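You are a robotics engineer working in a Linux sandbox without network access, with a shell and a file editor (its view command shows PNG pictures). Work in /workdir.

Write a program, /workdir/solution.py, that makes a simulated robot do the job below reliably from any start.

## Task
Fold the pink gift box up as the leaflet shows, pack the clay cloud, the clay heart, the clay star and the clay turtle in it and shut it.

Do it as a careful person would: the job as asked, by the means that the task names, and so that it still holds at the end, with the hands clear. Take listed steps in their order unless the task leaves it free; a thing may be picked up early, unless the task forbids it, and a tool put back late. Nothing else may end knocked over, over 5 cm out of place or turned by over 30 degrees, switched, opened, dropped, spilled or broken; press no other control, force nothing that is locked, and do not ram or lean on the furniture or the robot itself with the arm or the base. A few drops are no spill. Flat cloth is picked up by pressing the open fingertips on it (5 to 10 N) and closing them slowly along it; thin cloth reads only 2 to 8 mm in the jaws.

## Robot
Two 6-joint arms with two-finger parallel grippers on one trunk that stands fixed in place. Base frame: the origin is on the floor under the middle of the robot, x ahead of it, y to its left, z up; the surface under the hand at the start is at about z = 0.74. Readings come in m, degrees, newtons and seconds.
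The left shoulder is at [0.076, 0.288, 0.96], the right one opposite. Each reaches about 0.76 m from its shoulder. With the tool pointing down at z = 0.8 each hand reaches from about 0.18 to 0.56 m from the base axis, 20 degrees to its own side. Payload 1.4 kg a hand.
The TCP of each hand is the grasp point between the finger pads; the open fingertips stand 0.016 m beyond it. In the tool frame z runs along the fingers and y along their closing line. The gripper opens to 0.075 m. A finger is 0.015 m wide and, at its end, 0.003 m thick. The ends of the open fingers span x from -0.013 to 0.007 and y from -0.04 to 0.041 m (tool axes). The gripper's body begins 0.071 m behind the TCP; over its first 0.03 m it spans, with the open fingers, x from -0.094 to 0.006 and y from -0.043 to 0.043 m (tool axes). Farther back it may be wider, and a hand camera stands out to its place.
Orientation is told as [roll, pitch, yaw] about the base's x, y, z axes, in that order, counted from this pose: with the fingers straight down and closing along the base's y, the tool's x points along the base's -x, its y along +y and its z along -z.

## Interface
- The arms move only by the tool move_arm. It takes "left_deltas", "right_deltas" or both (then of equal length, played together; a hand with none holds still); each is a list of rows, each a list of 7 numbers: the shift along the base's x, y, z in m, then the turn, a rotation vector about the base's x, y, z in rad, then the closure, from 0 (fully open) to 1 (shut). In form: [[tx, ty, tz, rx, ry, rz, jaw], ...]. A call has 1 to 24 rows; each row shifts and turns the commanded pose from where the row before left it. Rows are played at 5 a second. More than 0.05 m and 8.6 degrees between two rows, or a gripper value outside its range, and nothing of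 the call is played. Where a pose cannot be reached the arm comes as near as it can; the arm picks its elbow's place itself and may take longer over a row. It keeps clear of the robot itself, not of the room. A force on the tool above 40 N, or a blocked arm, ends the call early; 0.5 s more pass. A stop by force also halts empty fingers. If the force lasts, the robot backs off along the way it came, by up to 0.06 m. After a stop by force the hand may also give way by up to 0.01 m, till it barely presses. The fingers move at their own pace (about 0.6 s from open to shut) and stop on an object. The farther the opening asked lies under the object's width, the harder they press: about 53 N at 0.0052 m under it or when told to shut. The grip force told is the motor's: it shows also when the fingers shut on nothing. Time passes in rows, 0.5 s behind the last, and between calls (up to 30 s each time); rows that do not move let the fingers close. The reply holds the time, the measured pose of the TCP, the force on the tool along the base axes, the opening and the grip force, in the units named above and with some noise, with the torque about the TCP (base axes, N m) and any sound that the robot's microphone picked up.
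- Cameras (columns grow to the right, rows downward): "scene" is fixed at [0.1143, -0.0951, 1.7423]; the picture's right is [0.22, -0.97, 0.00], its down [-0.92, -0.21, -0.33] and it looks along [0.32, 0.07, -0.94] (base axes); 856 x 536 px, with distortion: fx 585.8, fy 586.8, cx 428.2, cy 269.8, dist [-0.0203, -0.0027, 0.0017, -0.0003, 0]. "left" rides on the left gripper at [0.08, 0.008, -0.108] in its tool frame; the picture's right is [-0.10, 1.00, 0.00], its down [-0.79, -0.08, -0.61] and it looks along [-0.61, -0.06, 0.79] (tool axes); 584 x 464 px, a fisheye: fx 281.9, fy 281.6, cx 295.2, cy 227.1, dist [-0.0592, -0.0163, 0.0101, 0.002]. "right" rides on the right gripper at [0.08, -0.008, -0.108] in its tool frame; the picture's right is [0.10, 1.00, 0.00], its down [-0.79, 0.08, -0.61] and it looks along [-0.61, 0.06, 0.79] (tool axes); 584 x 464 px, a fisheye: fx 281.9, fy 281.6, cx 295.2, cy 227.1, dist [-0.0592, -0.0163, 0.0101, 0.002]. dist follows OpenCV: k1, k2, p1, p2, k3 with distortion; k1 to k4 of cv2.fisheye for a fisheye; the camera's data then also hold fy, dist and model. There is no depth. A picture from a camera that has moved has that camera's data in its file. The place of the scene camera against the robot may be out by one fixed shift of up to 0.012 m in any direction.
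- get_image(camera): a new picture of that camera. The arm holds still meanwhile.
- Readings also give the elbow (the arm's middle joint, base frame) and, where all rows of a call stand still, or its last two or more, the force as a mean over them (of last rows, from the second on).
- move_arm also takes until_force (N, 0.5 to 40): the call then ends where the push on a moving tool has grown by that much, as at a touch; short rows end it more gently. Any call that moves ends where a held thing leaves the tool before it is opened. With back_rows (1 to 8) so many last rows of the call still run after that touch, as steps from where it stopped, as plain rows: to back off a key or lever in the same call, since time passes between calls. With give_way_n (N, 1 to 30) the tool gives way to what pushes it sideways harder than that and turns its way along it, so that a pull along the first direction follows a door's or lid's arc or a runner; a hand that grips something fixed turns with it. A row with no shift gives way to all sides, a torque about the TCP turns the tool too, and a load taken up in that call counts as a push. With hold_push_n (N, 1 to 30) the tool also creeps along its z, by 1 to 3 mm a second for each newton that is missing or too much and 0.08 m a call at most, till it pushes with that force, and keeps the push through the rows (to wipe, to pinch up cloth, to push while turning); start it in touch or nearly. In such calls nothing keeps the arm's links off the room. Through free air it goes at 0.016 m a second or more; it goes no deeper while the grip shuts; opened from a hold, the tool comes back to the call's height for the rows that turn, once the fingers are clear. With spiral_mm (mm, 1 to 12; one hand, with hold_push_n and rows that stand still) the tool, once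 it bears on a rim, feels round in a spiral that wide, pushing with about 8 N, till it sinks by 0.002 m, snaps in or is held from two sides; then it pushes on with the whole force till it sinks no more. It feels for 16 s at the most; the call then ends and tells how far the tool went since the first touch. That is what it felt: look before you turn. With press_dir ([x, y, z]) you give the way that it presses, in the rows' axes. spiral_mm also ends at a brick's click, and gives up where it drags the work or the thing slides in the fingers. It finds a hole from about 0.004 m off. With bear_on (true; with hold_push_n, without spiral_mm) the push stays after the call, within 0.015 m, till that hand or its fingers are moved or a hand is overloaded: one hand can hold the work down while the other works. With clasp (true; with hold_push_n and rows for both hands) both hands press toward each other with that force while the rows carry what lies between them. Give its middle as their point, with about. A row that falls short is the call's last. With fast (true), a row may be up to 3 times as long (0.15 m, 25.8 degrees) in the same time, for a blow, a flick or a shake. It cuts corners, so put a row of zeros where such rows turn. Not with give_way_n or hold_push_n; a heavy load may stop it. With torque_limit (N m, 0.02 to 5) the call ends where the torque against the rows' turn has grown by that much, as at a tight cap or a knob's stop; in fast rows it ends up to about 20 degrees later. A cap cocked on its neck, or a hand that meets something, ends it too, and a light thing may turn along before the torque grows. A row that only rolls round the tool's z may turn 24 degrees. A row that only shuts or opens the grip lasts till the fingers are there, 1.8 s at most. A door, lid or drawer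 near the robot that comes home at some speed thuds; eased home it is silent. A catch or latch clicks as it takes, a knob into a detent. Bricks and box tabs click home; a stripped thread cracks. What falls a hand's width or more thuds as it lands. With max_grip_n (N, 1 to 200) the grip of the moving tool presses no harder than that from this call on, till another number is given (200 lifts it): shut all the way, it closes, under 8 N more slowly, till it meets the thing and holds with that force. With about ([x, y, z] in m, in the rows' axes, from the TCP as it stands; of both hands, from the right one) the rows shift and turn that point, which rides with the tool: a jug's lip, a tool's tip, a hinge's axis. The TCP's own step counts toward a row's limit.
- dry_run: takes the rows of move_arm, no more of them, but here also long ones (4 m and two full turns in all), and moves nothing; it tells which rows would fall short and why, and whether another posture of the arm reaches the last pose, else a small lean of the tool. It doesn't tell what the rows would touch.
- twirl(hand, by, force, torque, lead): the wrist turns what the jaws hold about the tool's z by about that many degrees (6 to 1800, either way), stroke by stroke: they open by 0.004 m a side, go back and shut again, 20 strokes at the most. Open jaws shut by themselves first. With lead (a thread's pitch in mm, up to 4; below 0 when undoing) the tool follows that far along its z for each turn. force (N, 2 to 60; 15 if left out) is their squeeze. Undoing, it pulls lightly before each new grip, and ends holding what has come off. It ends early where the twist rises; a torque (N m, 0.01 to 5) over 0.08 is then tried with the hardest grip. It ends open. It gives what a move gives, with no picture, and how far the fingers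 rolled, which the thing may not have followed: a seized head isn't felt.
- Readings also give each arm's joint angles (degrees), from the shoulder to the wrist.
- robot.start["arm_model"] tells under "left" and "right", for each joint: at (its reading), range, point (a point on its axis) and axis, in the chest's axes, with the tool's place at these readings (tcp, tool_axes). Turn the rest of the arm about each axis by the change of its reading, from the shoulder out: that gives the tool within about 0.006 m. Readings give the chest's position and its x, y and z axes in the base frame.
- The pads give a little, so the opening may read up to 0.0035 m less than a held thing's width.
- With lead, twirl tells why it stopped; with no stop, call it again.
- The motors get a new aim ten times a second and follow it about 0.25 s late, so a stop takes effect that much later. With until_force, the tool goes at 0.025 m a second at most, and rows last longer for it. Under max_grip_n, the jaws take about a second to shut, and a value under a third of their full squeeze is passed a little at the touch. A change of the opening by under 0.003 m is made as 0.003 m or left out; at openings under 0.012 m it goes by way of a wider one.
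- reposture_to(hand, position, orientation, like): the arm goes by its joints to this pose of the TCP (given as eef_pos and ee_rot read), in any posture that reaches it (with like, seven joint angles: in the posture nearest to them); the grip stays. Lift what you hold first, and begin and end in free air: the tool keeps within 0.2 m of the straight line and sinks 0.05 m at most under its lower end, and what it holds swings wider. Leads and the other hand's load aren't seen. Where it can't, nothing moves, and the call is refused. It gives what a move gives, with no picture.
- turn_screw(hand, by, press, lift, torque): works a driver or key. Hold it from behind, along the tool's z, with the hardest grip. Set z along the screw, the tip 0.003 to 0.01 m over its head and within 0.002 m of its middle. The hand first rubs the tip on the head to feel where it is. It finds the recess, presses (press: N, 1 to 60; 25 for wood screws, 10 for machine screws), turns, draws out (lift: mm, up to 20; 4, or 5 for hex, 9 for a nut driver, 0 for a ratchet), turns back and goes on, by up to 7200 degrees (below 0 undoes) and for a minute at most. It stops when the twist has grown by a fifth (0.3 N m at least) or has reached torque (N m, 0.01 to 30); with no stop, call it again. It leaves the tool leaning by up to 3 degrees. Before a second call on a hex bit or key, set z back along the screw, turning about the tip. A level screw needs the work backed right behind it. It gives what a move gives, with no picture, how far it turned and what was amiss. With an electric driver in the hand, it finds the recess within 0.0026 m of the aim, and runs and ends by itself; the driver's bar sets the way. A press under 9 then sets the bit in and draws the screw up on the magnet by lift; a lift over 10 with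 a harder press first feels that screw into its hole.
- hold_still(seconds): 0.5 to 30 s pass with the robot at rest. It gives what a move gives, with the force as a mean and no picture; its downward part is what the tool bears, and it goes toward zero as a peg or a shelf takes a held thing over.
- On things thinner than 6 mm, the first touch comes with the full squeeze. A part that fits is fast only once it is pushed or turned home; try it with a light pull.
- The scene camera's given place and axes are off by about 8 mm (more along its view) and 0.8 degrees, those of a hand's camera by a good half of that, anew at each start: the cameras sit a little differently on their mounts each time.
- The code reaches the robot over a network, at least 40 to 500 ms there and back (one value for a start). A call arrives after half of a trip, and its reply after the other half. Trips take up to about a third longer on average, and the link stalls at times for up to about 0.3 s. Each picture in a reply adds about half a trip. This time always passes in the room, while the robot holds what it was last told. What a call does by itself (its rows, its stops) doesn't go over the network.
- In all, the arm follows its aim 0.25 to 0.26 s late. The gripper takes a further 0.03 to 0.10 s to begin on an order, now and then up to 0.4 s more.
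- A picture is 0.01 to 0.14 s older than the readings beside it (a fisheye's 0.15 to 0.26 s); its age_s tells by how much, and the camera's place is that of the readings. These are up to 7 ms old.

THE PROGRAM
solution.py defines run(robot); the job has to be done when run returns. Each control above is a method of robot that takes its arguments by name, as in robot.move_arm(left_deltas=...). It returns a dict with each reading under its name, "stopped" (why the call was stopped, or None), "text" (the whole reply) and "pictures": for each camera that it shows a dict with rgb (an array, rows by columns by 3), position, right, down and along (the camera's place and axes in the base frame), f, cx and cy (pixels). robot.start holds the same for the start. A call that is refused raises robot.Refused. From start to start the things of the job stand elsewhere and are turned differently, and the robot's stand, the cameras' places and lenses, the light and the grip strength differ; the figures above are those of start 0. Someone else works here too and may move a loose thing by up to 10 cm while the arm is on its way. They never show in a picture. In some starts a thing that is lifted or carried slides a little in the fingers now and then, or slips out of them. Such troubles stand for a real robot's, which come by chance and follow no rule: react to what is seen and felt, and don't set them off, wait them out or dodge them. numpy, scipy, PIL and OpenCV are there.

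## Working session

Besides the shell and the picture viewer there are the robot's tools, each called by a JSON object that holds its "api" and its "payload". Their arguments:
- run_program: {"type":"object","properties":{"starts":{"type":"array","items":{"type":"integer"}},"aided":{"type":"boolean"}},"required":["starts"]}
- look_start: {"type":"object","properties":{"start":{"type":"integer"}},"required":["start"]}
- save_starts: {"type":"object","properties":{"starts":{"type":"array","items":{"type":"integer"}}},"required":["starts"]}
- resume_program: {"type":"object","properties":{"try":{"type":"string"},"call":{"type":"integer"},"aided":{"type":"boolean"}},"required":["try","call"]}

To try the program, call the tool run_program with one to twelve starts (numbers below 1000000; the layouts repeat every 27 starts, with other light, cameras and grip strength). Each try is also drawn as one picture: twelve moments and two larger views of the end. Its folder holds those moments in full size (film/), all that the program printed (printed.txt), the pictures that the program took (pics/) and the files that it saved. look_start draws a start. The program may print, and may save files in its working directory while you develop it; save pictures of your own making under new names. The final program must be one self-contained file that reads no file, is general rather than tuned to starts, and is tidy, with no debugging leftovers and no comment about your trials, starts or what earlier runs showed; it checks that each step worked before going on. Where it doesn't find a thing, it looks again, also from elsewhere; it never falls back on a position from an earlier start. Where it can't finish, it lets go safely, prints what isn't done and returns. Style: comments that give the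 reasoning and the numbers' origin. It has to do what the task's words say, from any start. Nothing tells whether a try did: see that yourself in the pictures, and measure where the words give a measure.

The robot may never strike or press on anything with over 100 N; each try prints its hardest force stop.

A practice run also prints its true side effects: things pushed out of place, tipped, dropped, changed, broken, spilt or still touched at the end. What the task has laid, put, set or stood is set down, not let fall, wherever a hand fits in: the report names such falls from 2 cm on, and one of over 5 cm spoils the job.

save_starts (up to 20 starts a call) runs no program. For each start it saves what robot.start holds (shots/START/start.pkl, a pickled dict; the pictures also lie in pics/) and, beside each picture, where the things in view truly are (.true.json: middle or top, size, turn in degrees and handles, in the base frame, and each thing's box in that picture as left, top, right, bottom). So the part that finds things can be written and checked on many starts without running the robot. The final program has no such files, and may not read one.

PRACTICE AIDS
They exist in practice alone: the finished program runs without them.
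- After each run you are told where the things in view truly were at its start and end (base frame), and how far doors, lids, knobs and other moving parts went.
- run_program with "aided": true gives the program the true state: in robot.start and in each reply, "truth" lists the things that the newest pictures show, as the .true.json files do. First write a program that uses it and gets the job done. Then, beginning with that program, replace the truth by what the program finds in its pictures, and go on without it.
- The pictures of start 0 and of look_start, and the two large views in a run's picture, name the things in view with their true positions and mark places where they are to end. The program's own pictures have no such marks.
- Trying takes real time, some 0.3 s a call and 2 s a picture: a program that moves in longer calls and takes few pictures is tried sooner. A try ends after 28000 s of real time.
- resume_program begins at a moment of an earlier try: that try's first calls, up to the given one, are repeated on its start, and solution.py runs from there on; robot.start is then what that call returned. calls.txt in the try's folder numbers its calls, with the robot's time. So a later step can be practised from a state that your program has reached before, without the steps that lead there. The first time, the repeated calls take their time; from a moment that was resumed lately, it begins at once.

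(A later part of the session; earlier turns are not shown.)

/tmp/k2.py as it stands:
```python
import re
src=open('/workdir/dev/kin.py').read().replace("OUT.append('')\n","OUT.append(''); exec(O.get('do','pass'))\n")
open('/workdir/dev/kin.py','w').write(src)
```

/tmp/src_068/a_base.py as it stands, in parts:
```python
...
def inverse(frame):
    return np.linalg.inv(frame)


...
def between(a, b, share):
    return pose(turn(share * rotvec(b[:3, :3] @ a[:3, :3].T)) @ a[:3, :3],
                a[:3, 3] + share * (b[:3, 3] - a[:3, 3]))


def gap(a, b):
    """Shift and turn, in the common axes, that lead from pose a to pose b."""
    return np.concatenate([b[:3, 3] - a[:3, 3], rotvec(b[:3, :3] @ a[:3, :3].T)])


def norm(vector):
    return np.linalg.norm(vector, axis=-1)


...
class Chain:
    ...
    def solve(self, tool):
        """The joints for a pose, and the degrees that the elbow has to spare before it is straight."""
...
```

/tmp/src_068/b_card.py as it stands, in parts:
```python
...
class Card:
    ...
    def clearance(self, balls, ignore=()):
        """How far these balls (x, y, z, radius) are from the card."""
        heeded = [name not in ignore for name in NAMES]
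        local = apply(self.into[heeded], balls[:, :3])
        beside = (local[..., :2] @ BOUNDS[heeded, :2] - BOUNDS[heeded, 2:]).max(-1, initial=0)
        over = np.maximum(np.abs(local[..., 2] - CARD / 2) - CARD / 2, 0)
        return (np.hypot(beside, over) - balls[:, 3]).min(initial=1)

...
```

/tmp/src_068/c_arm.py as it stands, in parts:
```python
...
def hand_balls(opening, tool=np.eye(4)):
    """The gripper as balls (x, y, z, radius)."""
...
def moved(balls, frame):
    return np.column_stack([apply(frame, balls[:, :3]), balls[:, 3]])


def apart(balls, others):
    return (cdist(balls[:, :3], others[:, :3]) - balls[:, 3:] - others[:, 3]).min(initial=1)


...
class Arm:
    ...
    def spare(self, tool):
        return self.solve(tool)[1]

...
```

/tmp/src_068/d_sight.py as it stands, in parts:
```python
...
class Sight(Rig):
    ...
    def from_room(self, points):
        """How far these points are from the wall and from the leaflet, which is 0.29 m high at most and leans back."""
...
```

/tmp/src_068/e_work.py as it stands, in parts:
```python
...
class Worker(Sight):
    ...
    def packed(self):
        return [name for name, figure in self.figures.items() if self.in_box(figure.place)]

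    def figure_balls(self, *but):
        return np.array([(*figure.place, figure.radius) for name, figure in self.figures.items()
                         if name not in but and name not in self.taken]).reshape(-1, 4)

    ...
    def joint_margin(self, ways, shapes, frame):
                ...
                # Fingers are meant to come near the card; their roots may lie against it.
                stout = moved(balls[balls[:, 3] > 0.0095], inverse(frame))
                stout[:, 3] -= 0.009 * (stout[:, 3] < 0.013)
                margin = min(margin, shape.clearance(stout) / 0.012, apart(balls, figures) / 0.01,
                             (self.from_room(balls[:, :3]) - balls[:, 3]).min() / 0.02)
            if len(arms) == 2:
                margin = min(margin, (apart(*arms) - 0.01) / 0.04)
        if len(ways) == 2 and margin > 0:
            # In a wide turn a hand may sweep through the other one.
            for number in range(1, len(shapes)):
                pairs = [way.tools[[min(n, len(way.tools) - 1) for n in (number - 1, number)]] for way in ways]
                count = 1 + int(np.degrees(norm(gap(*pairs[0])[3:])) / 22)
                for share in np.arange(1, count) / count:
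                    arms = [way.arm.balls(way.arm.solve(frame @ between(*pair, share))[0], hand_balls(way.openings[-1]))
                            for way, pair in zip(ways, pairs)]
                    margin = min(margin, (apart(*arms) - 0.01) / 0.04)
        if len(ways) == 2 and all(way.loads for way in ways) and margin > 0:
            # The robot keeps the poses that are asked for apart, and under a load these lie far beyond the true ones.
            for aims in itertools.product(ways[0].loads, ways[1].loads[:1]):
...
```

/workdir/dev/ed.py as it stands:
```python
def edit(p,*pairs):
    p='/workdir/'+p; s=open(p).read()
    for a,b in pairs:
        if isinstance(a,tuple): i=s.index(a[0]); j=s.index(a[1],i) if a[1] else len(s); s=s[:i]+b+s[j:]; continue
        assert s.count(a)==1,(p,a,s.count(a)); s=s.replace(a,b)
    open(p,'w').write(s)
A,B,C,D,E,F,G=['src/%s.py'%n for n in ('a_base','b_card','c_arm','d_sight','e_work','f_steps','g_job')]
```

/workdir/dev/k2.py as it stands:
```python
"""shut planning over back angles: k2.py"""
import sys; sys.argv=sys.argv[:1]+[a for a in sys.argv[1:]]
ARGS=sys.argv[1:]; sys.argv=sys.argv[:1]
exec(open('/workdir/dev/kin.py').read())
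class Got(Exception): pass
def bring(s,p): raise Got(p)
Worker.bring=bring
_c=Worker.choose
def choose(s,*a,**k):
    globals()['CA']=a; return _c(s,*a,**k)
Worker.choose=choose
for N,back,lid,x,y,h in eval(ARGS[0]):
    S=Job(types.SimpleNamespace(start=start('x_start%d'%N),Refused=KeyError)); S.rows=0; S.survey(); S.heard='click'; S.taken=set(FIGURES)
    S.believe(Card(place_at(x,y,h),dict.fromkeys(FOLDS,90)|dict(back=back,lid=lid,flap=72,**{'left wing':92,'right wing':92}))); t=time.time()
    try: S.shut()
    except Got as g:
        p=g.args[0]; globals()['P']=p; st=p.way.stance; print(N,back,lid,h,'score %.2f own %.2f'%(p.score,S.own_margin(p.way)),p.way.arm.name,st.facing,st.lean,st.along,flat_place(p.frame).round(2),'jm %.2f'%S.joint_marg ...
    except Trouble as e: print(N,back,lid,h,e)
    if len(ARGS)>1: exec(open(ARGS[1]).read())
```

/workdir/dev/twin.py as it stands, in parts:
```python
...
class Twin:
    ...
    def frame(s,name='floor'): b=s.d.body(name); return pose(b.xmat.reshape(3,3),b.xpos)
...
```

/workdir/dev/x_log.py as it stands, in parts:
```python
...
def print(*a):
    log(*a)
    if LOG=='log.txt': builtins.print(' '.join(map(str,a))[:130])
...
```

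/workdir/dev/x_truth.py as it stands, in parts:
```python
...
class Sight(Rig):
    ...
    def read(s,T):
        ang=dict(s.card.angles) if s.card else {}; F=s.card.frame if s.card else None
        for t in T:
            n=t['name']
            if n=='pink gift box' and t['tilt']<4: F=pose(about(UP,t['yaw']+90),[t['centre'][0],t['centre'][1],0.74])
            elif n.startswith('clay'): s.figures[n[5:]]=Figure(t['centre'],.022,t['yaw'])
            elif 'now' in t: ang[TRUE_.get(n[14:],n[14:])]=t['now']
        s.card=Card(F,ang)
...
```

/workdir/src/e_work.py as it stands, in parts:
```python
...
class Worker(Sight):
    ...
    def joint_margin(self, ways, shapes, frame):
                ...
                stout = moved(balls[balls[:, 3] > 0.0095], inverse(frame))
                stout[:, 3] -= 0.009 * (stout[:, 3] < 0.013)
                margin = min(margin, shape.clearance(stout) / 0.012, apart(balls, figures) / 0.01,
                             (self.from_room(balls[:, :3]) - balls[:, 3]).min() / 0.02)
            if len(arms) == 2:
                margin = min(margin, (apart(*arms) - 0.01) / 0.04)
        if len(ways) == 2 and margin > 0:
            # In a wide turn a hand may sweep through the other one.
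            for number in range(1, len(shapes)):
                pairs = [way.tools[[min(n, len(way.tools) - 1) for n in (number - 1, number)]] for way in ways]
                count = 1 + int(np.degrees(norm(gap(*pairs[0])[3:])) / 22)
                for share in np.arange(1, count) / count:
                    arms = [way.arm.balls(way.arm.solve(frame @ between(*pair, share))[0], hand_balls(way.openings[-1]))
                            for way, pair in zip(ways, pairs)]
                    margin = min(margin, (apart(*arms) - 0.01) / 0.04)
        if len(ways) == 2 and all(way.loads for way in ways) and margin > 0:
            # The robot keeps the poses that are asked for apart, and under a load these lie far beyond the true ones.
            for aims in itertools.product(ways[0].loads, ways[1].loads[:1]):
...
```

```bash
cd /workdir; cat > /tmp/x.py <<'EOF'
ways,helps=CA[0],CA[1]
def jm_detail(S,ways,shapes,frame):
    out={}
    figures=S.figure_balls(*S.packed())
    for k,way in enumerate(ways):
        halves=[between(a,b,sh) for a,b in zip(way.tools,way.tools[1:]) for sh in (.25,.5,.75)]
        out['half%d'%k]=(way.arm.spare(frame@np.array(halves or way.tools)).min()+1)/8
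    for number,shape in enumerate(shapes):
        arms=[way.arm.balls(way.arm.solve(frame@way.tools[number%len(way.tools)])[0],hand_balls(way.openings[number%len(way.tools)])) for way in ways if not 1<len(way.tools)<=number]
        for k,balls in enumerate(arms):
            stout=moved(balls[balls[:,3]>0.0095],inverse(frame)); stout[:,3]-=0.009*(stout[:,3]<0.013)
            out['card%d_%d'%(k,number)]=shape.clearance(stout)/.012
            out['room%d_%d'%(k,number)]=(S.from_room(balls[:,:3])-balls[:,3]).min()/.02
        if len(arms)==2: out['apart%d'%number]=(apart(*arms)-.01)/.04
    for number in range(1,len(shapes)):
        pairs=[way.tools[[min(n,len(way.tools)-1) for n in (number-1,number)]] for way in ways]
        count=1+int(np.degrees(norm(gap(*pairs[0])[3:]))/22)
        for share in np.arange(1,count)/count:
            arms=[way.arm.balls(way.arm.solve(frame@between(*pair,share))[0],hand_balls(way.openings[-1])) for way,pair in zip(ways,pairs)]
            out['sweep%d_%.2f'%(number,share)]=(apart(*arms)-.01)/.04
    return out
if 'P' in globals():
    d=jm_detail(S,[P.way,P.helper],P.way.shapes,P.frame); print(sorted([(round(v,2),k) for k,v in d.items()])[:6])
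EOF
python3 dev/k2.py "[(98,45,0,.422,-.035,115)]" /tmp/x.py
```

```text
98 45 0 115 score -0.47 own 1.00 right 1 36 -0.02 [  0.36   0.02 -35.  ] jm 0.12 m 0.65 0.90 5s
[(np.float64(0.12), 'sweep6_0.50'), (np.float64(0.63), 'sweep5_0.50'), (np.float64(1.12), 'card0_0'), (np.float64(1.26), 'card0_1'), (np.float64(1.29), 'apart4'), (np.float64(1.67), 'half0')]
```

```bash
cd /workdir; cat > /tmp/e1.py <<'EOF'
exec(open('/workdir/dev/ed.py').read())
edit(E,("""            for number in range(1, len(shapes)):
                pairs =""","""            for number in range(1, min(len(way.tools) for way in ways if len(way.tools) > 1)):
                pairs ="""))
EOF
grep -n "presses(\|wall_grips(" src/*.py; python3 /tmp/e1.py; python3 dev/k2.py "[(98,b,0,.422,-.035,115) for b in (45,32,25)]+[(98,b,0,.4,-.035,h) for b in (45,32) for h in (-30,30,-90)]" /tmp/x.py; for d in runs/065_start* runs/067_start*; do echo $d $(grep -i "shut" $d/log.txt | head -3 | cut -c1-150); done
```

```text
src/e_work.py:277:    def wall_grips(self, walls, shapes=None):
src/e_work.py:293:        grips = self.wall_grips(["front"] * self.locked + [name for name in SIDES if self.card.angles[name] > 45])
src/e_work.py:463:    def presses(self, spots, shapes, newtons, height=0.005):
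src/f_steps.py:128:        return self.choose(ways, self.presses([spot], [propped(shape, held, 0), high, low][first:], 14), slides,
src/f_steps.py:269:        return self.choose(ways, self.wall_grips(walls, shapes), slides or self.any_slides())
src/f_steps.py:310:            way = max(self.wall_grips([name]), key=lambda way: self.margins(way, self.card.frame[None])[0])
src/f_steps.py:362:        plan = self.choose(ways, self.presses(spots, [shape], 20), self.any_slides())
src/f_steps.py:485:        plan = self.choose(ways, self.wall_grips(["front"], shapes[:5]) if first < ALONE else (), self.any_slides())
src/f_steps.py:535:        way = self.choose(self.presses([(-0.045, -0.02), (-0.045, 0.02)], [lid_at(shape, 180)], 14, 0.054),
98 45 0 115 score 0.69 own 1.00 left -1 24 0.02 [ 0.4  -0.02 95.  ] jm 1.00 m 1.00 1.00 4s
[(np.float64(-1.27), 'sweep6_0.50'), (np.float64(0.58), 'sweep5_0.50'), (np.float64(1.04), 'apart4'), (np.float64(1.11), 'card0_0'), (np.float64(1.45), 'card1_4'), (np.float64(1.55), 'card0_1')]
98 32 0 115 score 0.61 own 1.00 left -1 24 0.02 [ 0.4  -0.02 95.  ] jm 0.93 m 1.00 1.00 4s
[(np.float64(-1.27), 'sweep6_0.50'), (np.float64(0.58), 'sweep5_0.50'), (np.float64(0.93), 'card0_0'), (np.float64(1.04), 'apart4'), (np.float64(1.45), 'card1_4'), (np.float64(1.58), 'card0_1')]
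98 25 0 115 score 0.55 own 1.00 left -1 12 0.02 [ 0.38 -0.02 85.  ] jm 0.84 m 1.00 1.00 4s
[(np.float64(-1.33), 'sweep6_0.50'), (np.float64(0.27), 'sweep5_0.50'), (np.float64(0.84), 'card0_0'), (np.float64(0.87), 'apart4'), (np.float64(0.96), 'card1_4'), (np.float64(1.67), 'apart3')]
98 45 0 -30 score 0.46 own 1.00 right 1 36 -0.02 [  0.38  -0.04 -40.  ] jm 1.00 m 0.80 1.00 5s
[(np.float64(0.12), 'sweep6_0.50'), (np.float64(0.63), 'sweep5_0.50'), (np.float64(1.12), 'card0_0'), (np.float64(1.26), 'card0_1'), (np.float64(1.29), 'apart4'), (np.float64(1.76), 'card1_0')]
98 45 0 30 score 0.55 own 1.00 right 1 0 0.02 [   0.4    -0.16 -100.  ] jm 1.00 m 1.00 1.00 5s
[(np.float64(-1.28), 'sweep6_0.50'), (np.float64(0.67), 'sweep5_0.50'), (np.float64(1.12), 'card0_0'), (np.float64(1.17), 'apart4'), (np.float64(1.21), 'card1_4'), (np.float64(1.51), 'apart3')]
98 45 0 -90 score 0.75 own 1.00 right 1 24 -0.02 [  0.4   -0.04 -90.  ] jm 0.98 m 1.00 1.00 3s
[(np.float64(-0.94), 'sweep6_0.50'), (np.float64(0.55), 'sweep5_0.50'), (np.float64(0.98), 'card1_4'), (np.float64(1.01), 'apart4'), (np.float64(1.11), 'card0_0'), (np.float64(1.55), 'card0_1')]
98 32 0 -30 score 0.19 own 1.00 right 1 24 0.02 [  0.34  -0.06 -50.  ] jm 0.82 m 0.73 0.53 3s
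[(np.float64(-0.68), 'sweep6_0.50'), (np.float64(-0.03), 'sweep5_0.50'), (np.float64(0.82), 'apart4'), (np.float64(0.93), 'card0_0'), (np.float64(1.12), 'half1'), (np.float64(1.58), 'card0_1')]
98 32 0 30 score 0.55 own 1.00 right 1 0 0.02 [   0.4    -0.16 -100.  ] jm 1.00 m 1.00 1.00 3s
[(np.float64(-1.28), 'sweep6_0.50'), (np.float64(0.67), 'sweep5_0.50'), (np.float64(1.17), 'apart4'), (np.float64(1.19), 'card0_0'), (np.float64(1.21), 'card1_4'), (np.float64(1.51), 'apart3')]
98 32 0 -90 score 0.74 own 1.00 right 1 12 0.02 [   0.4    -0.06 -100.  ] jm 1.00 m 1.00 1.00 2s
[(np.float64(-0.81), 'sweep6_0.50'), (np.float64(0.79), 'sweep5_0.50'), (np.float64(1.2), 'apart4'), (np.float64(1.25), 'card0_0'), (np.float64(1.38), 'card1_4'), (np.float64(1.68), 'apart3')]
runs/065_start10 STEP 704 t=1400 shutting the lid Trouble in shutting the lid: stopped in row 3 (left hand): the held thing left the tool; the commanded pose is now the measured one at 724 [('shut', 1993), ('park', 1402), ('travel', 1396), ('move', 563), ('play', 590)]
runs/065_start12 STEP 762 t=1494 shutting the lid Trouble in shutting the lid: the card does not look as it should at 775 [('shut', 1985), ('hover', 1434), ('look', 988)]
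runs/065_start14
runs/065_start15
runs/065_start17 STEP 690 t=1589 shutting the lid The box is folded, packed and shut.
runs/065_start18 STEP 642 t=1222 shutting the lid The box is folded, packed and shut.
runs/065_start21
runs/065_start24
runs/065_start25 STEP 667 t=1537 shutting the lid The box is folded, packed and shut.
runs/065_start6
runs/065_start7
runs/065_start8 STEP 630 t=1164 shutting the lid The box is folded, packed and shut.
runs/067_start57
runs/067_start58 STEP 634 t=1264 shutting the lid The box is folded, packed and shut.
runs/067_start59 STEP 612 t=1225 shutting the lid The box is folded, packed and shut.
runs/067_start63 STEP 692 t=1317 shutting the lid Trouble in shutting the lid: the lid does not come along at 711 [('shut', 2077)]
runs/067_start65 STEP 679 t=1471 shutting the lid The box is folded, packed and shut.
runs/067_start67 STEP 620 t=1234 shutting the lid The box is folded, packed and shut.
runs/067_start70 STEP 614 t=1382 shutting the lid The box is folded, packed and shut.
runs/067_start73 STEP 665 t=1304 shutting the lid The box is folded, packed and shut.
runs/067_start74 STEP 627 t=1270 shutting the lid The box is folded, packed and shut.
runs/067_start76 STEP 667 t=1334 shutting the lid The box is folded, packed and shut.
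runs/067_start77 STEP 679 t=1314 shutting the lid The box is folded, packed and shut.
runs/067_start80 STEP 679 t=1501 shutting the lid The box is folded, packed and shut.
```

```bash
cd /workdir; cat > /tmp/e1.py <<'EOF'
exec(open('/workdir/dev/ed.py').read())
edit(E,("""            # In a wide turn a hand may sweep through the other one.
            for number in range(1, min(len(way.tools) for way in ways if len(way.tools) > 1)):
""","""            # In a wide turn a hand may sweep through the other one, unless that has let go of its wall and is parked.
            for number in range(1, len(ways[1].tools if ways[1].wall and len(ways[1].tools) > 1 else shapes)):
"""))
EOF
python3 /tmp/e1.py; cat dev/x_log.py; grep -c "wide turn a hand" /tmp/src_065/e_work.py /tmp/src_067/e_work.py; grep -A8 "shutting the lid" runs/065_start17/log.txt | cut -c1-250 | head -20
```

```text
# ---- development logging ----
import pickle, builtins, os, traceback, time
np.set_printoptions(suppress=True,linewidth=200,precision=3)
GUARD=globals().get('GUARD',True); LOG=globals().get('LOG','log.txt'); STOP=globals().get('STOP',None); RESUME=globals().get('RESUME',None); SAVE=globals().get('SAVE','')
def log(*a): builtins.print(*a,file=open(LOG,'a'))
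def print(*a):
    log(*a)
    if LOG=='log.txt': builtins.print(' '.join(map(str,a))[:130])
TRUE_={'front wall':'front','wall top':'rim','inner wall':'inner','back wall':'back','lid flap':'flap','left lid wing':'left wing','right lid wing':'right wing'}
def short(k): return ''.join(w[0] for w in k.split()) if ' ' in k else k
def parse(T):
    out={'angles':{},'figs':{}}
    for t in T or ():
        n=t['name']
        if n=='pink gift box': out['place']=np.array([*t['centre'][:2],(t['yaw']+270)%360-180]); out['tilt']=t['tilt']
        elif n.startswith('clay'): out['figs'][n[5:]]=np.array(t['centre']); out.setdefault('yaws',{})[n[5:]]=(t['yaw'],t.get('tilt'))
        elif 'now' in t: out['angles'][TRUE_.get(n[14:],n[14:])]=t['now']
    return out
class Counted:
    def __init__(s,robot,n=0): s.r=robot; s.n=n; s.start=robot.start; s.Refused=robot.Refused; s.clock=0; s.truth=None; s.moves=[]; s.job=None
    def __getattr__(s,k):
        def f(**kw):
            s.n+=1; r=getattr(s.r,k)(**kw); s.clock=r.get('clock',s.clock)
            if k=='get_image': s.truth=r.get('truth'); s.pic={a:b for a,b in r['pictures'][kw['camera']].items() if a!='rgb' or SAVE}
            elif k!='dry_run':
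                ex={a:b for a,b in r.items() if not a.startswith(('left_','right_','chest','left joints','right joints')) and a not in('text','clock','truth','pictures','stops so far') and not a.startswith(('stopped in','head pan','hardest press')) and b}
                if ex: log('   !!',s.n,str(ex)[:300])
                fr=[f.name for f in traceback.extract_stack()[:-1] if f.name not in('play','move','work','run','<lambda>','f','<module>')][-3:]
                s.moves.append(dict(n=s.n,clock=s.clock,by=fr,r={a:b for a,b in r.items() if a.startswith(('left_','right_'))},card=s.job.card and (s.job.card.frame,s.job.card.angles),aim={a.name:(a.aim.tool,a.force,a.point,a.wanted_opening,a.offsets) for a in s.job.arms}))
            return r
        return f
LOOKS=[]
_picture=Sight.picture
def picture(s,arm,pic=None):
    p=_picture(s,arm,pic); r=s.robot; p.truth=parse(r.truth)
    p.entry=dict(n=r.n,cam=arm.name if arm else 'scene',pic=r.pic,truth=p.truth,arms={a.name:(a.joints,a.goal,a.offsets,a.mount,a.opening,a.wanted_opening) for a in s.arms}); LOOKS.append(p.entry); return p
Sight.picture=picture
def errors(s,T):
    d=flat_place(s.card.frame)-T.get('place',flat_place(s.card.frame)); d[2]=(d[2]+180)%360-180
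    return d,{k:s.card.angles[k]-v for k,v in T['angles'].items()}
_fit=Sight.fit_all; FITS=[]
def fit(s,*a): FITS.append(_fit(s,*a)); return FITS[-1]
Sight.fit_all=fit
_study=Sight.study
def study(s,ps,*a):
    p=ps[0]; p.entry['prior']=(s.state.copy(),s.covariance.copy()); p.entry['held']=bool(s.holder); p.entry['with']=[q.entry['n'] for q in ps]; FITS.clear(); ok=_study(s,ps,*a); T=dict(angles={})
    for q in ps[::-1]: T['angles'].update(q.truth['angles']); T.update({k:v for k,v in q.truth.items() if k!='angles'})
    d,da=errors(s,T); p.entry['post']=s.state.copy(); f=max(FITS,key=lambda f:f.score)
    log('   look',s.robot.n,''.join(q.entry['cam'][0] for q in ps),'BAD' if not ok else 'ok' if f.good else 'fair','%d/%d'%(f.right,f.wrong),*(['x%d'%len(FITS)] if len(FITS)>1 else []),(d*[1e3,1e3,1]).round().astype(int),*(['tilt',T['tilt']] if T.get('tilt',0)>1 else []),' '.join('%s=%.0f%+.0f'%(short(k),T['angles'][k],v) for k,v in da.items() if abs(v)>4.5))
    return ok
Sight.study=study
_choose=Worker.choose
def choose(s,*a,**k):
    t=time.time(); p=_choose(s,*a,**k); w,h=p.way,p.helper
    log('   plan',getattr(w,'name',''),w.arm.name,flat_place(p.frame).round(2),'score %.2f'%p.score,h and (h.wall,round(h.cost,2)),'%.1fs'%(time.time()-t)); return p
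Worker.choose=choose
_allows=Worker.robot_allows
def allows(s,*a):
    ok=_allows(s,*a)
    if not ok: log('   refused by dry run')
    return ok
Worker.robot_allows=allows
def peek(s,arm,tag):
    s.robot.get_image(camera=arm.name if arm else 'scene'); T=parse(s.robot.truth); LOOKS.append(dict(n=s.robot.n,cam=arm.name if arm else 'scene',pic=s.robot.pic,truth=T,arms={a.name:(a.joints,a.goal,a.offsets,a.mount,a.opening,a.wanted_opening) for a in s.arms}))
    d,da=errors(s,T); log('   peek',s.robot.n,tag,(d*[1e3,1e3,1]).round().astype(int),'tilt',T.get('tilt'),' '.join('%s=%.0f'%(short(k),v) for k,v in sorted(T['angles'].items()) if abs(v)>3))
if globals().get('PEEK'):
    def wrap(cls,name,when):
        f=getattr(cls,name)
        def g(s,*a,**k):
            if name=='wait':
                f(s,*a,**k)
                if a[0]>=DWELL: peek(s,s.holder and s.other(s.holder.arm) if 'crease' in [x.name for x in traceback.extract_stack()] else s.holder and s.holder.arm,'dwell')
                return
            peek(s,a[0],name); return f(s,*a,**k)
        setattr(cls,name,g)
    wrap(Worker,'clamp',0); wrap(Rig,'wait',1)
if globals().get('STEERPEEK'):
    _steer=Rig.steer
    def steer(s,arm,*a,**k):
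        f=_steer(s,arm,*a,**k); peek(s,arm,'steer'); return f
    Rig.steer=steer
    _loosely=Rig.loosely
    def loosely(s,arm,*a,**k):
        _loosely(s,arm,*a,**k)
        if traceback.extract_stack()[-2].name=='lock': peek(s,arm,'squeeze op %.1f g %.1f'%(arm.opening*1e3,arm.grip))
    Rig.loosely=loosely
    _off=Worker.lift_off
    def off(s,arm):
        if traceback.extract_stack()[-2].name in('lock','shut'): peek(s,arm,'off')
        _off(s,arm)
    Worker.lift_off=off
    _leave=Worker.open_and_leave
    def leave(s,arm):
        if 'front' in [x.name for x in traceback.extract_stack()]: peek(s,arm,'leave')
        _leave(s,arm)
    Worker.open_and_leave=leave
if globals().get('MOVEPEEK'):
    _move=Rig.move
    def move(s,paths,*a,**k):
        _move(s,paths,*a,**k); st=[x.name for x in traceback.extract_stack()[-3:-1]]
        if st[1] in MOVEPEEK or st[1]=='loosely' and st[0] in MOVEPEEK: peek(s,None,'move')
    Rig.move=move
_check=Packer.check_figure
def check(s,arm,name):
    T=parse(s.robot.truth); line=traceback.extract_stack()[-2].lineno; first=getattr(s,'lastcheck',1e9)>=line; s.lastcheck=line
    if first and name in T['figs']:
        y=np.degrees(np.arctan2(*arm.tool[1::-1,1])); s.graspline='   grasp %d %s %s rel %.0f lean %.0f tilt %s at %s tipz %.1f op'%(s.robot.n,name,arm.name,(y-T['yaws'][name][0])%180,np.degrees(np.arccos(-arm.tool[2,2])),T['yaws'][name][1],(apply(inverse(arm.tool),T['figs'][name])*1e3).round(1),(apply(arm.tool,TIP)[2]-TABLE)*1e3)
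    elif first: s.graspline='   grasp ?'
    log(s.graspline if first else '      then','%.1f g %.0f'%(arm.opening*1e3,arm.grip)); _check(arm,name)
Packer.check_figure=check
_rebase=Arm.rebase
def rebase(s):
    miss=gap(s.chain.forward(s.goal)[0],s.reading)
    if norm(miss*[1,1,1,.2,.2,.2])>.008: log('   rebase',JOB.robot.n,s.name,(miss[:3]*1e3).round(),np.degrees(miss[3:]).round(1))
    _rebase(s)
Arm.rebase=rebase
_withdraw=Job.withdraw; TROUBLES=[]
def withdraw(s):
    e=sys.exc_info()
    if e[2]: TROUBLES.append(1); log('   at',s.robot.n,[(f.name,f.lineno) for f in traceback.extract_tb(e[2])[1:]])
    _withdraw(s)
Job.withdraw=withdraw
import sys
_next=Job.next_step
def dump(s): pickle.dump(dict(looks=LOOKS,moves=s.robot.moves),open(SAVE+'log.pkl','wb'))
def next_step(s):
    step=_next(s); r=s.robot; T=parse(r.truth)
    if s.card:
        log('  state',flat_place(s.card.frame).round(3),' '.join('%s=%.0f'%(short(k),a) for k,a in s.card.angles.items() if abs(a)>3))
        if step and ('aside' in step[0] or 'pack' in step[0] or 'first' in step[0]):
            for e in LOOKS: T['figs'].update(e['truth']['figs'])
            log('  figs',' '.join('%s %s%s'%(k,(f.place[:2]*1e3).round().astype(int),((f.place-T['figs'].get(k,f.place))[:2]*1e3).round().astype(int)) for k,f in s.figures.items()))
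        if len(LOOKS)==13 and not RESUME: log('  survey',(errors(s,LOOKS[0]['truth'])[0]*[1e3,1e3,1]).round(),'leaflet',s.leaflet and (np.array([s.leaflet[1][0],[s.leaflet[1][0,0],s.leaflet[1][1,1]]])@s.leaflet[0]).ravel().round(2),'left_end %.2f'%s.left_end,[np.degrees(a.offsets).round(1).tolist() for a in s.arms])
    log('STEP',r.n,'t=%.0f'%r.clock,step and step[0]); dump(s)
    s.robot=None; pickle.dump(s,open(SAVE+'job%d.pkl'%r.n,'wb')) if not SAVE else None; s.robot=r
    if STOP and step and STOP(s,r,step[0]): print('DEV STOP before',step[0]); raise SystemExit_
    return step
Job.next_step=next_step
class Loader(pickle.Unpickler):
    def find_class(s,m,n): return globals()[n] if n in('Job','Arm','Chain','Card','Figure','Way','Stance') else super().find_class(m,n)
def _reduce(s):
    return dict.fromkeys,([],),None
class Saver(pickle.Pickler):
    def persistent_id(s,o): return o.__name__ if isinstance(o,type) and o.__name__ in('Job','Arm','Chain','Card','Figure','Way','Stance') else None
Loader.persistent_load=lambda s,n: globals()[n]
_dump=pickle.dump
class pickle_:
    load=staticmethod(lambda f: Loader(f).load()); dump=staticmethod(lambda o,f: Saver(f).dump(o))
pickle=pickle_
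_init=Job.__init__
def init(s,robot):
    global RESUME
    if isinstance(RESUME,list):
        def dist(c):
            L=[m for m in pickle.load(open('/workdir/runs/%s/log.pkl'%c[0],'rb'))['moves'] if m['n']<=c[1]][-1]
            return abs(L['clock']-robot.start['clock'])/100+sum(norm(np.subtract(L['r'][k],robot.start[k])) for k in('left_eef_pos','right_eef_pos'))*10
        RESUME=min(RESUME,key=dist); log('resumed',RESUME)
    if RESUME:
        s.__dict__.update(pickle.load(open('/workdir/runs/%s/job%d.pkl'%RESUME,'rb')).__dict__); s.robot=Counted(robot,RESUME[1])
        s.fickle=0
        for a in s.arms if not getattr(s,'mid',None) else (): a.doubts=[1,1/2,1/3]
    else: _init(s,Counted(robot))
    s.robot.job=s; globals()['JOB']=s
Job.__init__=init
_lock=Folder.lock
def lock(s,arm,stance):
    r=s.robot; s.mid=(arm,stance); log('MID',r.n); s.robot=None
    if not SAVE: pickle.dump(s,open('job%d.pkl'%r.n,'wb'))
    s.robot=r; s.mid=None; _lock(s,arm,stance)
Folder.lock=lock
_next2=Job.next_step
def next2(s):
    if getattr(s,'mid',None): m=s.mid; return 'rolling the front over',lambda: s.lock(*m),['front','rim','inner']
    return _next2(s)
Job.next_step=next2
_run=run
class SystemExit_(Exception): pass
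def run(robot):
    try: _run(robot)
    except SystemExit_: pass
    except Exception: print(traceback.format_exc()[-1200:])
    dump(JOB)
if globals().get('NOPACK'):
    _next3=Job.next_step
    def next3(s):
        if s.card and s.locked and s.card.angles['flap']>60: s.taken=set(FIGURES)
        return _next3(s)
    Job.next_step=next3
/tmp/src_065/e_work.py:0
/tmp/src_067/e_work.py:1
STEP 690 t=1589 shutting the lid
   plan  left [ 0.36  0.02 89.35] score 0.44 ('front', 0.15) 4.5s
   look 694 l ok 131/3 [-1  5  0] rim=91-12
   peek 696 clamp [-1  5  0] tilt 0 back=29 front=89 inner=88 lbe=88 lfe=90 ls=90 lw=93 rbe=87 rs=91 rim=91
   look 705 r ok 125/4 [-2  5  1] rim=91-12
   peek 709 clamp [-2  5  1] tilt 0 flap=74 front=89 inner=88 lbe=88 lfe=90 ls=89 rbe=87 rfe=90 rs=91 rim=91
   look 714 l ok 158/7 [-1  5  0] rim=92-13
   peek 732 dwell [-2 11 -1] tilt 0 flap=88 front=89 inner=89 lfe=90 ls=90 lw=92 lid=92 rs=91 rw=93 rim=90
   look 735 s ok 146/0 x15 [0 4 0] rim=90-10 flap=88-12
```

```bash
cd /workdir; for d in runs/064_start13 runs/065_start{8,10,12,17,18,25} runs/067_start*; do echo $d; sed -n '/shutting the lid/,$p' $d/log.txt | grep -E "plan|Trouble|dwell" | cut -c1-170; done
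```

```text
runs/064_start13
   plan  left [ 0.4   0.08 92.26] score 0.81 ('front', 0) 8.8s
   peek 646 dwell [-12  17   0] tilt 0 flap=88 front=90 inner=98 lfe=90 lw=92 lid=92 rfe=90 rs=90 rw=92 rim=81
runs/065_start8
   plan  left [ 0.44  0.1  78.69] score 0.51 ('front', 0.15) 5.8s
   peek 661 dwell [-5  4 -2] tilt 0 flap=88 front=89 inner=88 lfe=90 ls=90 lw=92 lid=92 rbe=90 rs=90 rw=92 rim=91
runs/065_start10
   plan  left [ 0.44 -0.02 72.44] score 0.76 ('front', 0.15) 3.6s
Trouble in shutting the lid: stopped in row 3 (left hand): the held thing left the tool; the commanded pose is now the measured one
   plan  left [ 0.4  -0.11 71.36] score 0.57 ('front', 0.15) 17.5s
   peek 770 dwell [-4 12 -2] tilt 0 flap=88 front=89 inner=91 lfe=90 ls=90 lw=92 lid=92 rs=91 rw=92 rim=89
runs/065_start12
   plan  left [ 0.37  0.04 80.28] score 0.51 ('front', 0.15) 3.6s
Trouble in shutting the lid: the card does not look as it should
   plan  left [ 0.39  0.03 69.54] score 0.03 ('front', 0.15) 6.2s
   peek 822 dwell [12  8 -1] tilt 0 flap=88 front=89 inner=90 lfe=90 ls=90 lw=92 lid=92 rs=90 rw=92 rim=89
runs/065_start17
   plan  left [ 0.36  0.02 89.35] score 0.44 ('front', 0.15) 4.5s
   peek 732 dwell [-2 11 -1] tilt 0 flap=88 front=89 inner=89 lfe=90 ls=90 lw=92 lid=92 rs=91 rw=93 rim=90
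runs/065_start18
   plan  left [ 0.41 -0.03 80.55] score 0.19 ('front', 0.15) 6.1s
   peek 673 dwell [-22   1  -2] tilt 0 flap=88 front=89 inner=91 lfe=90 ls=90 lw=92 lid=92 rs=90 rw=92 rim=88
runs/065_start25
   plan  left [ 0.4   0.1  95.95] score 0.51 ('front', 0.15) 4.8s
   peek 698 dwell [-8 16  0] tilt 0 flap=88 front=89 inner=89 lfe=90 ls=90 lw=92 lid=92 rs=90 rw=93 rim=91
runs/067_start57
runs/067_start58
   plan  right [  0.38  -0.1  -48.62] score -0.32 ('front', 0.15) 4.5s
   peek 683 dwell [9 1 2] tilt 0 back=89 flap=86 front=90 inner=93 lbe=90 lfe=90 ls=90 lw=92 lid=94 rbe=90 rs=90 rw=92 rim=86
runs/067_start59
   plan  right [  0.38  -0.08 -45.14] score -0.47 ('front', 0.15) 4.8s
   peek 660 dwell [ 7 -6  0] tilt 0 back=90 flap=88 front=89 inner=91 lbe=90 lfe=90 ls=90 lw=93 lid=92 rbe=90 rs=90 rw=92 rim=88
runs/067_start63
   plan  right [  0.38  -0.09 -47.85] score -0.46 ('front', 0.15) 5.2s
Trouble in shutting the lid: the lid does not come along
   plan  right [  0.38  -0.1  -49.06] score -0.46 ('front', 0.15) 8.1s
   peek 774 dwell [3 8 2] tilt 0 back=89 flap=86 front=90 inner=93 lbe=90 lfe=90 ls=90 lw=92 lid=94 rbe=90 rs=90 rw=92 rim=86
runs/067_start65
   plan  right [  0.38  -0.11 -50.52] score -0.46 ('front', 0.15) 4.1s
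   peek 727 dwell [16 -9 -1] tilt 0 back=88 flap=86 front=89 inner=91 lbe=90 ls=90 lw=92 lid=94 rbe=90 rs=90 rw=90 rim=88
runs/067_start67
   plan  right [  0.39  -0.07 -45.69] score -0.45 ('front', 0.15) 6.9s
   peek 665 dwell [-7  8  2] tilt 0 back=90 flap=88 front=90 inner=93 lbe=90 ls=90 lw=93 lid=92 rbe=91 rs=90 rw=92 rim=86
runs/067_start70
   plan  right [  0.38  -0.03 -42.95] score -0.44 ('front', 0.15) 6.2s
   peek 660 dwell [-2 -5 -1] tilt 0 back=89 flap=87 front=89 inner=91 lbe=90 lfe=90 ls=90 lw=92 lid=93 rbe=90 rs=90 rw=92 rim=88
runs/067_start73
   plan  right [  0.38  -0.06 -43.76] score -0.47 ('front', 0.15) 5.1s
   peek 701 dwell [-8  9  2] tilt 0 back=89 flap=86 front=89 inner=91 lfe=90 ls=90 lw=92 lid=94 rbe=90 rs=90 rw=92 rim=88
runs/067_start74
   plan  right [  0.38  -0.13 -51.64] score -0.51 ('front', 0.15) 7.7s
   peek 663 dwell [-7 -2  1] tilt 0 back=90 flap=88 front=89 inner=89 lfe=90 ls=90 lw=93 lid=92 rbe=90 rs=90 rw=92 rim=90
runs/067_start76
   plan  right [  0.39  -0.08 -47.2 ] score -0.43 ('front', 0.15) 6.0s
   peek 715 dwell [-1 -3  0] tilt 0 back=90 flap=87 front=90 inner=96 lbe=92 lfe=90 ls=90 lw=92 lid=93 rbe=90 rs=91 rw=92 rim=83
runs/067_start77
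   plan  right [  0.38  -0.11 -50.95] score -0.46 ('front', 0.15) 6.6s
   peek 724 dwell [-10   0   1] tilt 0 back=88 flap=85 front=89 inner=92 lbe=90 lfe=90 ls=90 lw=91 lid=94 rbe=90 rs=91 rw=92 rim=87
runs/067_start80
   plan  right [  0.38  -0.04 -42.39] score -0.47 ('front', 0.15) 3.9s
   peek 726 dwell [-4  4  2] tilt 0 back=90 flap=88 front=90 inner=94 lbe=90 lfe=90 ls=90 lw=92 lid=92 rbe=90 rs=90 rw=92 rim=85
```

```bash
cd /workdir; cat src/b_card.py | sed -n 1,75p; ls runs/068_start96; cat runs/068_start96/printed.txt | cut -c1-200; grep -n "left the tool" runs/068_start96/calls.txt | cut -c1-260 | head -20
```

```text
# ---------------------------------------------------------------------------
# The card. Its own axes: origin on the table under the middle of the box's
# floor, x toward the lid, y to the left, z up. The cut is given in mm, as
# measured on rectified pictures of the flat blank.
# ---------------------------------------------------------------------------
TABLE = 0.74
CARD = 0.0028  # thickness


def mirrored(half):
    return half + [(x, -y) for x, y in half[::-1]]


def cut():
    """Each panel: parent, the middle of its crease, the way it lies from there, outline."""
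    panels = {
        "floor": (None, (0, 0), (1, 0), mirrored([(81.5, 76.5), (-81.5, 76.5)])),
        "front": ("floor", (-81.5, 0), (-1, 0), mirrored([(-81.5, 77.7), (-132.5, 77.7)])),
        "rim": ("front", (-132.5, 0), (-1, 0), mirrored([(-132.5, 73.5), (-139.5, 73.5)])),
        "inner": ("rim", (-139.5, 0), (-1, 0), mirrored(
            [(-139.5, 73.5), (-187.8, 70.5), (-187.8, 59), (-190.6, 57.5), (-190.6, 25.5), (-187.8, 24)])),
        "back": ("floor", (81.5, 0), (1, 0), mirrored([(132.5, 77.7), (81.5, 77.7)])),
        "lid": ("back", (132.5, 0), (1, 0), mirrored([(286, 73), (132.5, 73)])),
        "flap": ("lid", (286, 0), (1, 0), mirrored([(329.5, 56), (286, 67)])),
    }
    for name, s in (("left", 1), ("right", -1)):
        def side(outline):
            return [(x, s * y) for x, y in outline][::s]
        panels[name + " side"] = ("floor", (0, s * 76.5), (0, s), side(
            [(79, 76.5), (79, 127.8), (-79, 127.8), (-79, 76.5)]))
        panels[name + " front ear"] = (name + " side", (-78, s * 102.5), (-1, 0), side(
            [(-79, 79), (-79, 126), (-118, 126), (-137.5, 116), (-137.5, 79)]))
        panels[name + " back ear"] = (name + " side", (78, s * 102.5), (1, 0), side(
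            [(136.5, 80), (136.5, 116), (117, 126), (79, 126), (79, 80)]))
        panels[name + " wing"] = ("lid", (209, s * 71.8), (0, s), side(
            [(278.8, 73), (263.7, 115.2), (187, 115), (172, 109), (158, 100), (145, 88), (139, 73)]))
    return panels


class Panel:
    def __init__(self, parent, crease, outward, outline):
        self.parent = parent
        self.crease = np.array([crease[0] / 1000, crease[1] / 1000, CARD / 2])
        self.outward = np.array([*outward, 0.0])
        self.axis = np.cross(self.outward, UP)  # a positive angle folds the panel up
        # Crease axes: x outward, y along the crease, z to the box's inside.
        self.axes = pose(np.column_stack([self.outward, -self.axis, UP]), self.crease)
        self.outline = np.array(outline) / 1000  # anticlockwise
        # The convex hull as eight half planes (normal, offset); some come twice.
        hull = cv2.convexHull(self.outline.astype("float32"))[:, 0].astype(float)
        normals = unit((np.roll(hull, -1, 0) - hull)[:, ::-1] * [1, -1])
        self.bounds = np.resize(np.column_stack([normals, dot(normals, hull)]), (8, 3))
        rim = np.vstack([np.linspace(a, b, 1 + int(norm(b - a) / 0.03), endpoint=False)
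                         for a, b in zip(hull, np.roll(hull, -1, 0))])
        self.rim = np.column_stack([rim, np.zeros(len(rim))])

    def holds(self, points):
        """Which of these points of the flat blank lie on this panel."""
        x, y = points[..., 0, None], points[..., 1, None]
        (ax, ay), (bx, by) = self.outline.T, np.roll(self.outline, -1, 0).T
        crossed = ((ay > y) != (by > y)) & (x < ax + (y - ay) * (bx - ax) / (by - ay + 1e-12))
        return crossed.sum(-1) % 2 == 1


PANELS = {name: Panel(*data) for name, data in cut().items()}
NAMES = list(PANELS)
FOLDS = NAMES[1:]
BOUNDS = np.array([panel.bounds.T for panel in PANELS.values()])


def outlines():
    """Points along the cut edges and creases: panel number, place, outward normal, and whether it is a cut edge."""
    found = []
calls.txt
film
film.png
pics
printed.txt
solution.py
Trouble in putting the star aside: stopped in row 1 (right hand): the held thing left the tool; the commanded pose is now the measured one
Trouble in folding 3 ears: stopped in row 5 (right hand): the held thing left the tool; the commanded pose is now the measured one
Trouble in folding 3 ears: stopped in row 11 (right hand): the held thing left the tool; the commanded pose is now the measured one
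Trouble in folding 3 ears: stopped in row 5 (right hand): the held thing left the tool; the commanded pose is now the measured one
Trouble in folding 3 ears: stopped in row 10 (right hand): the held thing left the tool; the commanded pose is now the measured one
Trouble in folding 3 ears: stopped in row 9 (right hand): the held thing left the tool; the commanded pose is now the measured one
Trouble in folding 3 ears: stopped in row 9 (right hand): the held thing left the tool; the commanded pose is now the measured one
Trouble in folding 3 ears: stopped in row 6 (right hand): the held thing left the tool; the commanded pose is now the measured one
Not done: folding 3 ears, and what follows it.
```

```bash
cd /workdir; cat src/c_arm.py | sed -n 60,330p
```

```text
        return Aim(frame @ self.tool, frame[..., :3, :3] @ self.force, self.point, self.opening)

    def pushing(self, force):
        return Aim(self.tool, force, self.point, self.opening)


class Arm:
    def __init__(self, name, start):
        self.name = name
        self.side = 1 if name == "left" else -1
        self.chain = Chain(start["arm_model"][name], np.array(start["chest position"]))
        self.offsets = np.zeros(6)  # true joints minus read joints
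        self.trim = np.zeros(6)  # what the command needs besides, as learnt from the readings
        self.note(start)
        self.mount = inverse(self.reading) @ View(start["pictures"][name]).frame
        self.wanted_opening = OPEN
        self.restart(self.reading)
        self.doubts = []

    def note(self, reply):
        angles = Rotation.from_euler("xyz", reply[self.name + "_ee_rot"], degrees=True)
        self.reading = pose(angles.as_matrix() @ TOOL_DOWN, reply[self.name + "_eef_pos"])
        self.joints = self.chain.solve(self.reading)[0]
        self.opening, self.grip = reply[self.name + "_opening"], reply[self.name + "_gripper_force"]

    def restart(self, command):
        """After a stop, the next rows count from about this pose."""
        self.command = command
        self.goal = self.loaded = self.joints
        self.way = np.zeros(6)
        self.force, self.point = np.zeros(3), TIP
        self.doubts = [1, 1, 1 / 2, 1 / 3]

    def rebase(self):
        """In free air the tool is where it was sent. That shows it if the robot has cut rows short unnoticed."""
        miss = gap(self.chain.forward(self.goal)[0], self.reading)
        if norm(miss * [1, 1, 1, 0.2, 0.2, 0.2]) > 0.011:
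            self.doubts = [1, 1 / 2, 1 / 3]
        if self.doubts:
            miss *= self.doubts.pop(0)
            self.command = pose(turn(miss[3:]) @ self.command[:3, :3], self.command[:3, 3] + miss[:3])

    @property
    def tool(self):
        return self.chain.forward(self.joints + self.offsets)[0]

    @property
    def aim(self):
        return Aim(self.chain.forward(self.goal + self.offsets)[0], self.force, self.point, self.wanted_opening)

    def solve(self, tool):
        """True joints for a pose, and the degrees to spare; the robot limits the joints as it reads them."""
        joints, spare = self.chain.solve(tool)
        read = joints - self.offsets
        room = np.minimum(np.minimum(joints, read) - self.chain.low, self.chain.high - np.maximum(joints, read))
        return joints, np.minimum(spare, np.degrees(room.min(-1)))

    def spare(self, tool):
        return self.solve(tool)[1]

    def bearing(self, aim):
        """The joints to ask for: beyond the aim by what they yield under its force."""
        joints = self.chain.solve(aim.tool)[0]
        torques = dot(self.chain.jacobian(joints, apply(aim.tool, aim.point)), aim.force[..., None, :])
        return joints - self.offsets + torques / GAINS

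    def command_for(self, aim):
        """The pose to ask for next. It is ahead by what the joints' friction takes."""
        self.goal, self.force, self.point = self.chain.solve(aim.tool)[0] - self.offsets, aim.force, aim.point
        if aim.opening is not None:
            self.wanted_opening = aim.opening
        loaded = self.bearing(aim)
        self.way = np.clip(self.way + (loaded - self.loaded) / np.radians(0.25), -1, 1)
        self.loaded = loaded
        return self.chain.forward(np.clip(loaded + self.trim + LAG * self.way, self.chain.low, self.chain.high))[0]

    def balls(self, joints=None, hand=None):
        """The whole arm as balls, at these true joints or where it was sent."""
        tool, (shoulder, elbow, wrist, centre), axes = self.chain.forward(
            self.goal + self.offsets if joints is None else joints)
        links = np.vstack([np.linspace(shoulder, elbow, 5)[2:], np.linspace(elbow, wrist, 6)[1:],
                           (wrist + centre) / 2])
        # The motor of the fifth joint sticks out along its axis, to 0.1 m from the wrist's centre.
        motor = np.array([[0, 0.048], [0, 0.071], [0.25, 0.071]]) @ [wrist - centre, -axes[4]] + centre
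        return np.vstack([moved(hand_balls(self.wanted_opening) if hand is None else hand, tool),
                          np.column_stack([links, np.full(len(links), 0.042)]), np.column_stack([motor, [0.034] * 3])])


def route(arm, end, clearance, margin=0.02):
    """Joint waypoints to the end; near its ends a route may be as tight as they are."""
    chain, start = arm.chain, arm.goal + arm.offsets
    ends = [(joints, clearance(joints)) for joints in (start, end)]
    levers = np.array([0.45, 0.45, 0.4, 0.25, 0.2, 0.12])  # m of the hand's way for each rad

    def length(*path):
        return norm(np.diff(path, axis=0) * levers).sum()

    def free(a, b):
        count = int(length(a, b) / 0.012) + 1
        for share in sorted(np.arange(1, count + 1) / count, key=lambda share: abs(share - 0.5)):
            joints = a + share * (b - a)
            if clearance(joints) < min(margin, *(tight - 0.002 + 0.15 * length(joints, q) for q, tight in ends)):
                return False
        return True

    def exits(joints):
        """The pose itself, and places straight back from it or above it that can be had freely."""
        tool = chain.forward(joints)[0]
        found = [[joints]]
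        for way in (UP, -tool[:3, 2]):
            path = [joints]
            for distance in (0.02, 0.05, 0.09, 0.14):
                farther, spare = arm.solve(shift(way * distance) @ tool)
                if spare < 3 or not free(path[-1], farther):
                    break
                path = path + [farther]
                found.append(path)
        return found

    outs, ins = exits(start), [path[::-1] for path in exits(end)]
    for out, back in sorted(itertools.product(outs, ins), key=lambda pair: length(*pair[0], *pair[1])):
        if free(out[-1], back[0]):
            return out + back
    # Else trees grow from both ends till they meet.
    chance = np.random.default_rng(0)
    for attempt in range(500):
        out, back = outs[chance.integers(len(outs))], ins[chance.integers(len(ins))]
        via = out[-1] + chance.random() * (back[0] - out[-1]) + chance.normal(size=6) * (0.03 + attempt / 6000) / levers
        if (via < chain.low).any() or (via > chain.high).any() or arm.spare(chain.forward(via)[0]) < 5 \
                or clearance(via) < margin:
            continue
        out, back = min(outs, key=lambda path: length(path[-1], via)), min(ins, key=lambda path: length(via, path[0]))
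        there, onward = free(out[-1], via), free(via, back[0])
        outs += [out + [via]] * there
        ins += [[via] + back] * onward
        if there and onward:
            path, shorter = out + [via] + back, [start]
            while len(path) > 1:
                path = path[next((n for n in range(len(path) - 1, 1, -1) if free(path[0], path[n])), 1):]
                shorter.append(path[0])
            return shorter
    if margin > 0.006:
        return route(arm, end, clearance, margin / 2)
    raise Trouble(f"no free way for the {arm.name} arm")


class Rig:
    """Both arms, moved by aims in the true base frame."""

    def __init__(self, robot):
        self.robot = robot
        self.left, self.right = self.arms = Arm("left", robot.start), Arm("right", robot.start)
        self.heard = ""

    def other(self, arm):
        return self.right if arm is self.left else self.left

    def move(self, paths, step=0.012, rest=0, **options):
        """Takes each arm through its aims, in step with the other; step is the way per row in m."""
        paths = {arm: aims if isinstance(aims, list) else [aims] for arm, aims in paths.items()}
        for arm, aims in paths.items():
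            if arm.spare(np.array([aim.tool for aim in aims])).min() < -3:
                raise Trouble(f"the {arm.name} hand cannot reach that far")
        rows = {arm: [] for arm in paths}
        for number in range(max(map(len, paths.values()))):
            legs = {arm: (arm.aim, aims[min(number, len(aims) - 1)]) for arm, aims in paths.items()}
            count = 1 + int(max(max(norm(gap(a.tool, b.tool) * [1, 1, 1, 0.15, 0.15, 0.15]) / step,
                                    norm(b.force - a.force) / 8) for a, b in legs.values()))
            for share in np.arange(1, count + 1) / count:
                self.add_rows(rows, {arm: arm.command_for(a.toward(b, share)) for arm, (a, b) in legs.items()})
        for _ in range(rest):
            self.add_rows(rows, {arm: arm.command for arm in paths})
        self.play(rows, options)

    @staticmethod
    def add_rows(rows, commands):
        """Rows are kept as pairs of the pose that they start from and their seven numbers."""
        deltas = {arm: gap(arm.command, command) for arm, command in commands.items()}
        # A row may be 0.05 m and 0.15 rad long.
        count = 1 + int(max(max(norm(d[:3]) / 0.049, norm(d[3:]) / 0.148) for d in deltas.values()))
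        for arm, delta in deltas.items():
            row = [*map(float, delta / count), float(np.clip(1 - arm.wanted_opening / OPEN, 0, 1))]
            rows[arm] += [(between(arm.command, commands[arm], n / count), row) for n in range(count)]
            arm.command = commands[arm]

    def play(self, rows, options):
        total = len(next(iter(rows.values())))
        size = -(-total // -(-total // 24))
        for first in range(0, total, size):
            deltas = {arm.name + "_deltas": [row for _, row in rows[arm][first:first + size]] for arm in rows}
            try:
                reply = self.robot.move_arm(**deltas, **options)
                why, played = reply["stopped"] or self.shortfall(reply, rows), first + size
            except self.robot.Refused as refusal:
                reply, why, played = self.robot.hold_still(seconds=0.5), str(refusal), first
            self.note(reply)
            if why:
                for arm in self.arms:
                    if reply["stopped"]:
                        arm.restart(arm.reading)
                    elif arm in rows:
                        arm.restart(rows[arm][played][0] if played < total else arm.command)
                raise Trouble(why)

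    @staticmethod
    def shortfall(reply, arms):
        """Tells of rows that fell short by much. The soft arm bears a small shortfall, which is made up in free air."""
        for arm in arms:
            for key, text in reply.items():
                if key.startswith(arm.name + " hand out of reach"):
                    arm.doubts = [1, 1 / 2, 1 / 3]
                    if max(map(float, re.findall(r"short by ([\d.]+) m", text)), default=1) > 0.015:
                        return key
        return None

    def note(self, reply):
        self.heard += reply.get("heard") or ""
        for arm in self.arms:
            arm.note(reply)

    def wait(self, seconds):
        self.note(self.robot.hold_still(seconds=seconds))

    def settle(self, arm, within=0.0015):
        """In free air: brings the fingertips nearer to their aim than friction left them."""
        for _ in range(3):
            if norm(apply(arm.tool, TIP) - apply(arm.aim.tool, TIP)) < within:
                return
            miss = np.clip(arm.goal - arm.joints, -0.02, 0.02)
            way = np.where(np.abs(miss) > np.radians(0.15), np.sign(miss), arm.way)
            # A joint that turns back gets only part of what friction may take, so that it does not overshoot.
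            arm.way, arm.trim = way, np.clip(arm.trim + miss - 0.5 * LAG * (way - arm.way), -0.03, 0.03)
            self.move({arm: arm.aim}, rest=1)

    def jaws(self, arm, opening, **options):
        arm.wanted_opening = opening
        self.move({arm: arm.aim}, rest=3, **options)

    def loosely(self, arm, aims, **options):
        """A move in which card slides or snaps. The robot stops at that as at a lost load or a knock; then go on."""
        other = self.other(arm)
        paths, hold = {arm: aims}, other.aim
        patience = 8
        while True:
            try:
                return self.move(paths, **options)
            except Trouble as trouble:
                patience -= 1 if "left the tool" in str(trouble) else 3 if "40 N" in str(trouble) else patience
                if patience <= 0:
                    raise
                paths = {arm: aims[-1] if isinstance(aims, list) else aims, other: hold}

    def steer(self, arm, aim, force, most=15.0):
        """Takes a fingertip to its aim against a load, by pushing harder while it lags; gives the force it took."""
        for _ in range(3):
            self.loosely(arm, aim.pushing(force), step=0.008)
            place = apply(aim.tool, aim.point)
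            miss = place - apply(arm.tool, aim.point)
            if norm(miss) < 0.002:
                break
            levers = arm.chain.jacobian(arm.joints + arm.offsets, place)
            force = force + 0.7 * np.linalg.solve(levers.T / GAINS @ levers, miss)
            force *= min(1, most / norm(force))
        return force
```

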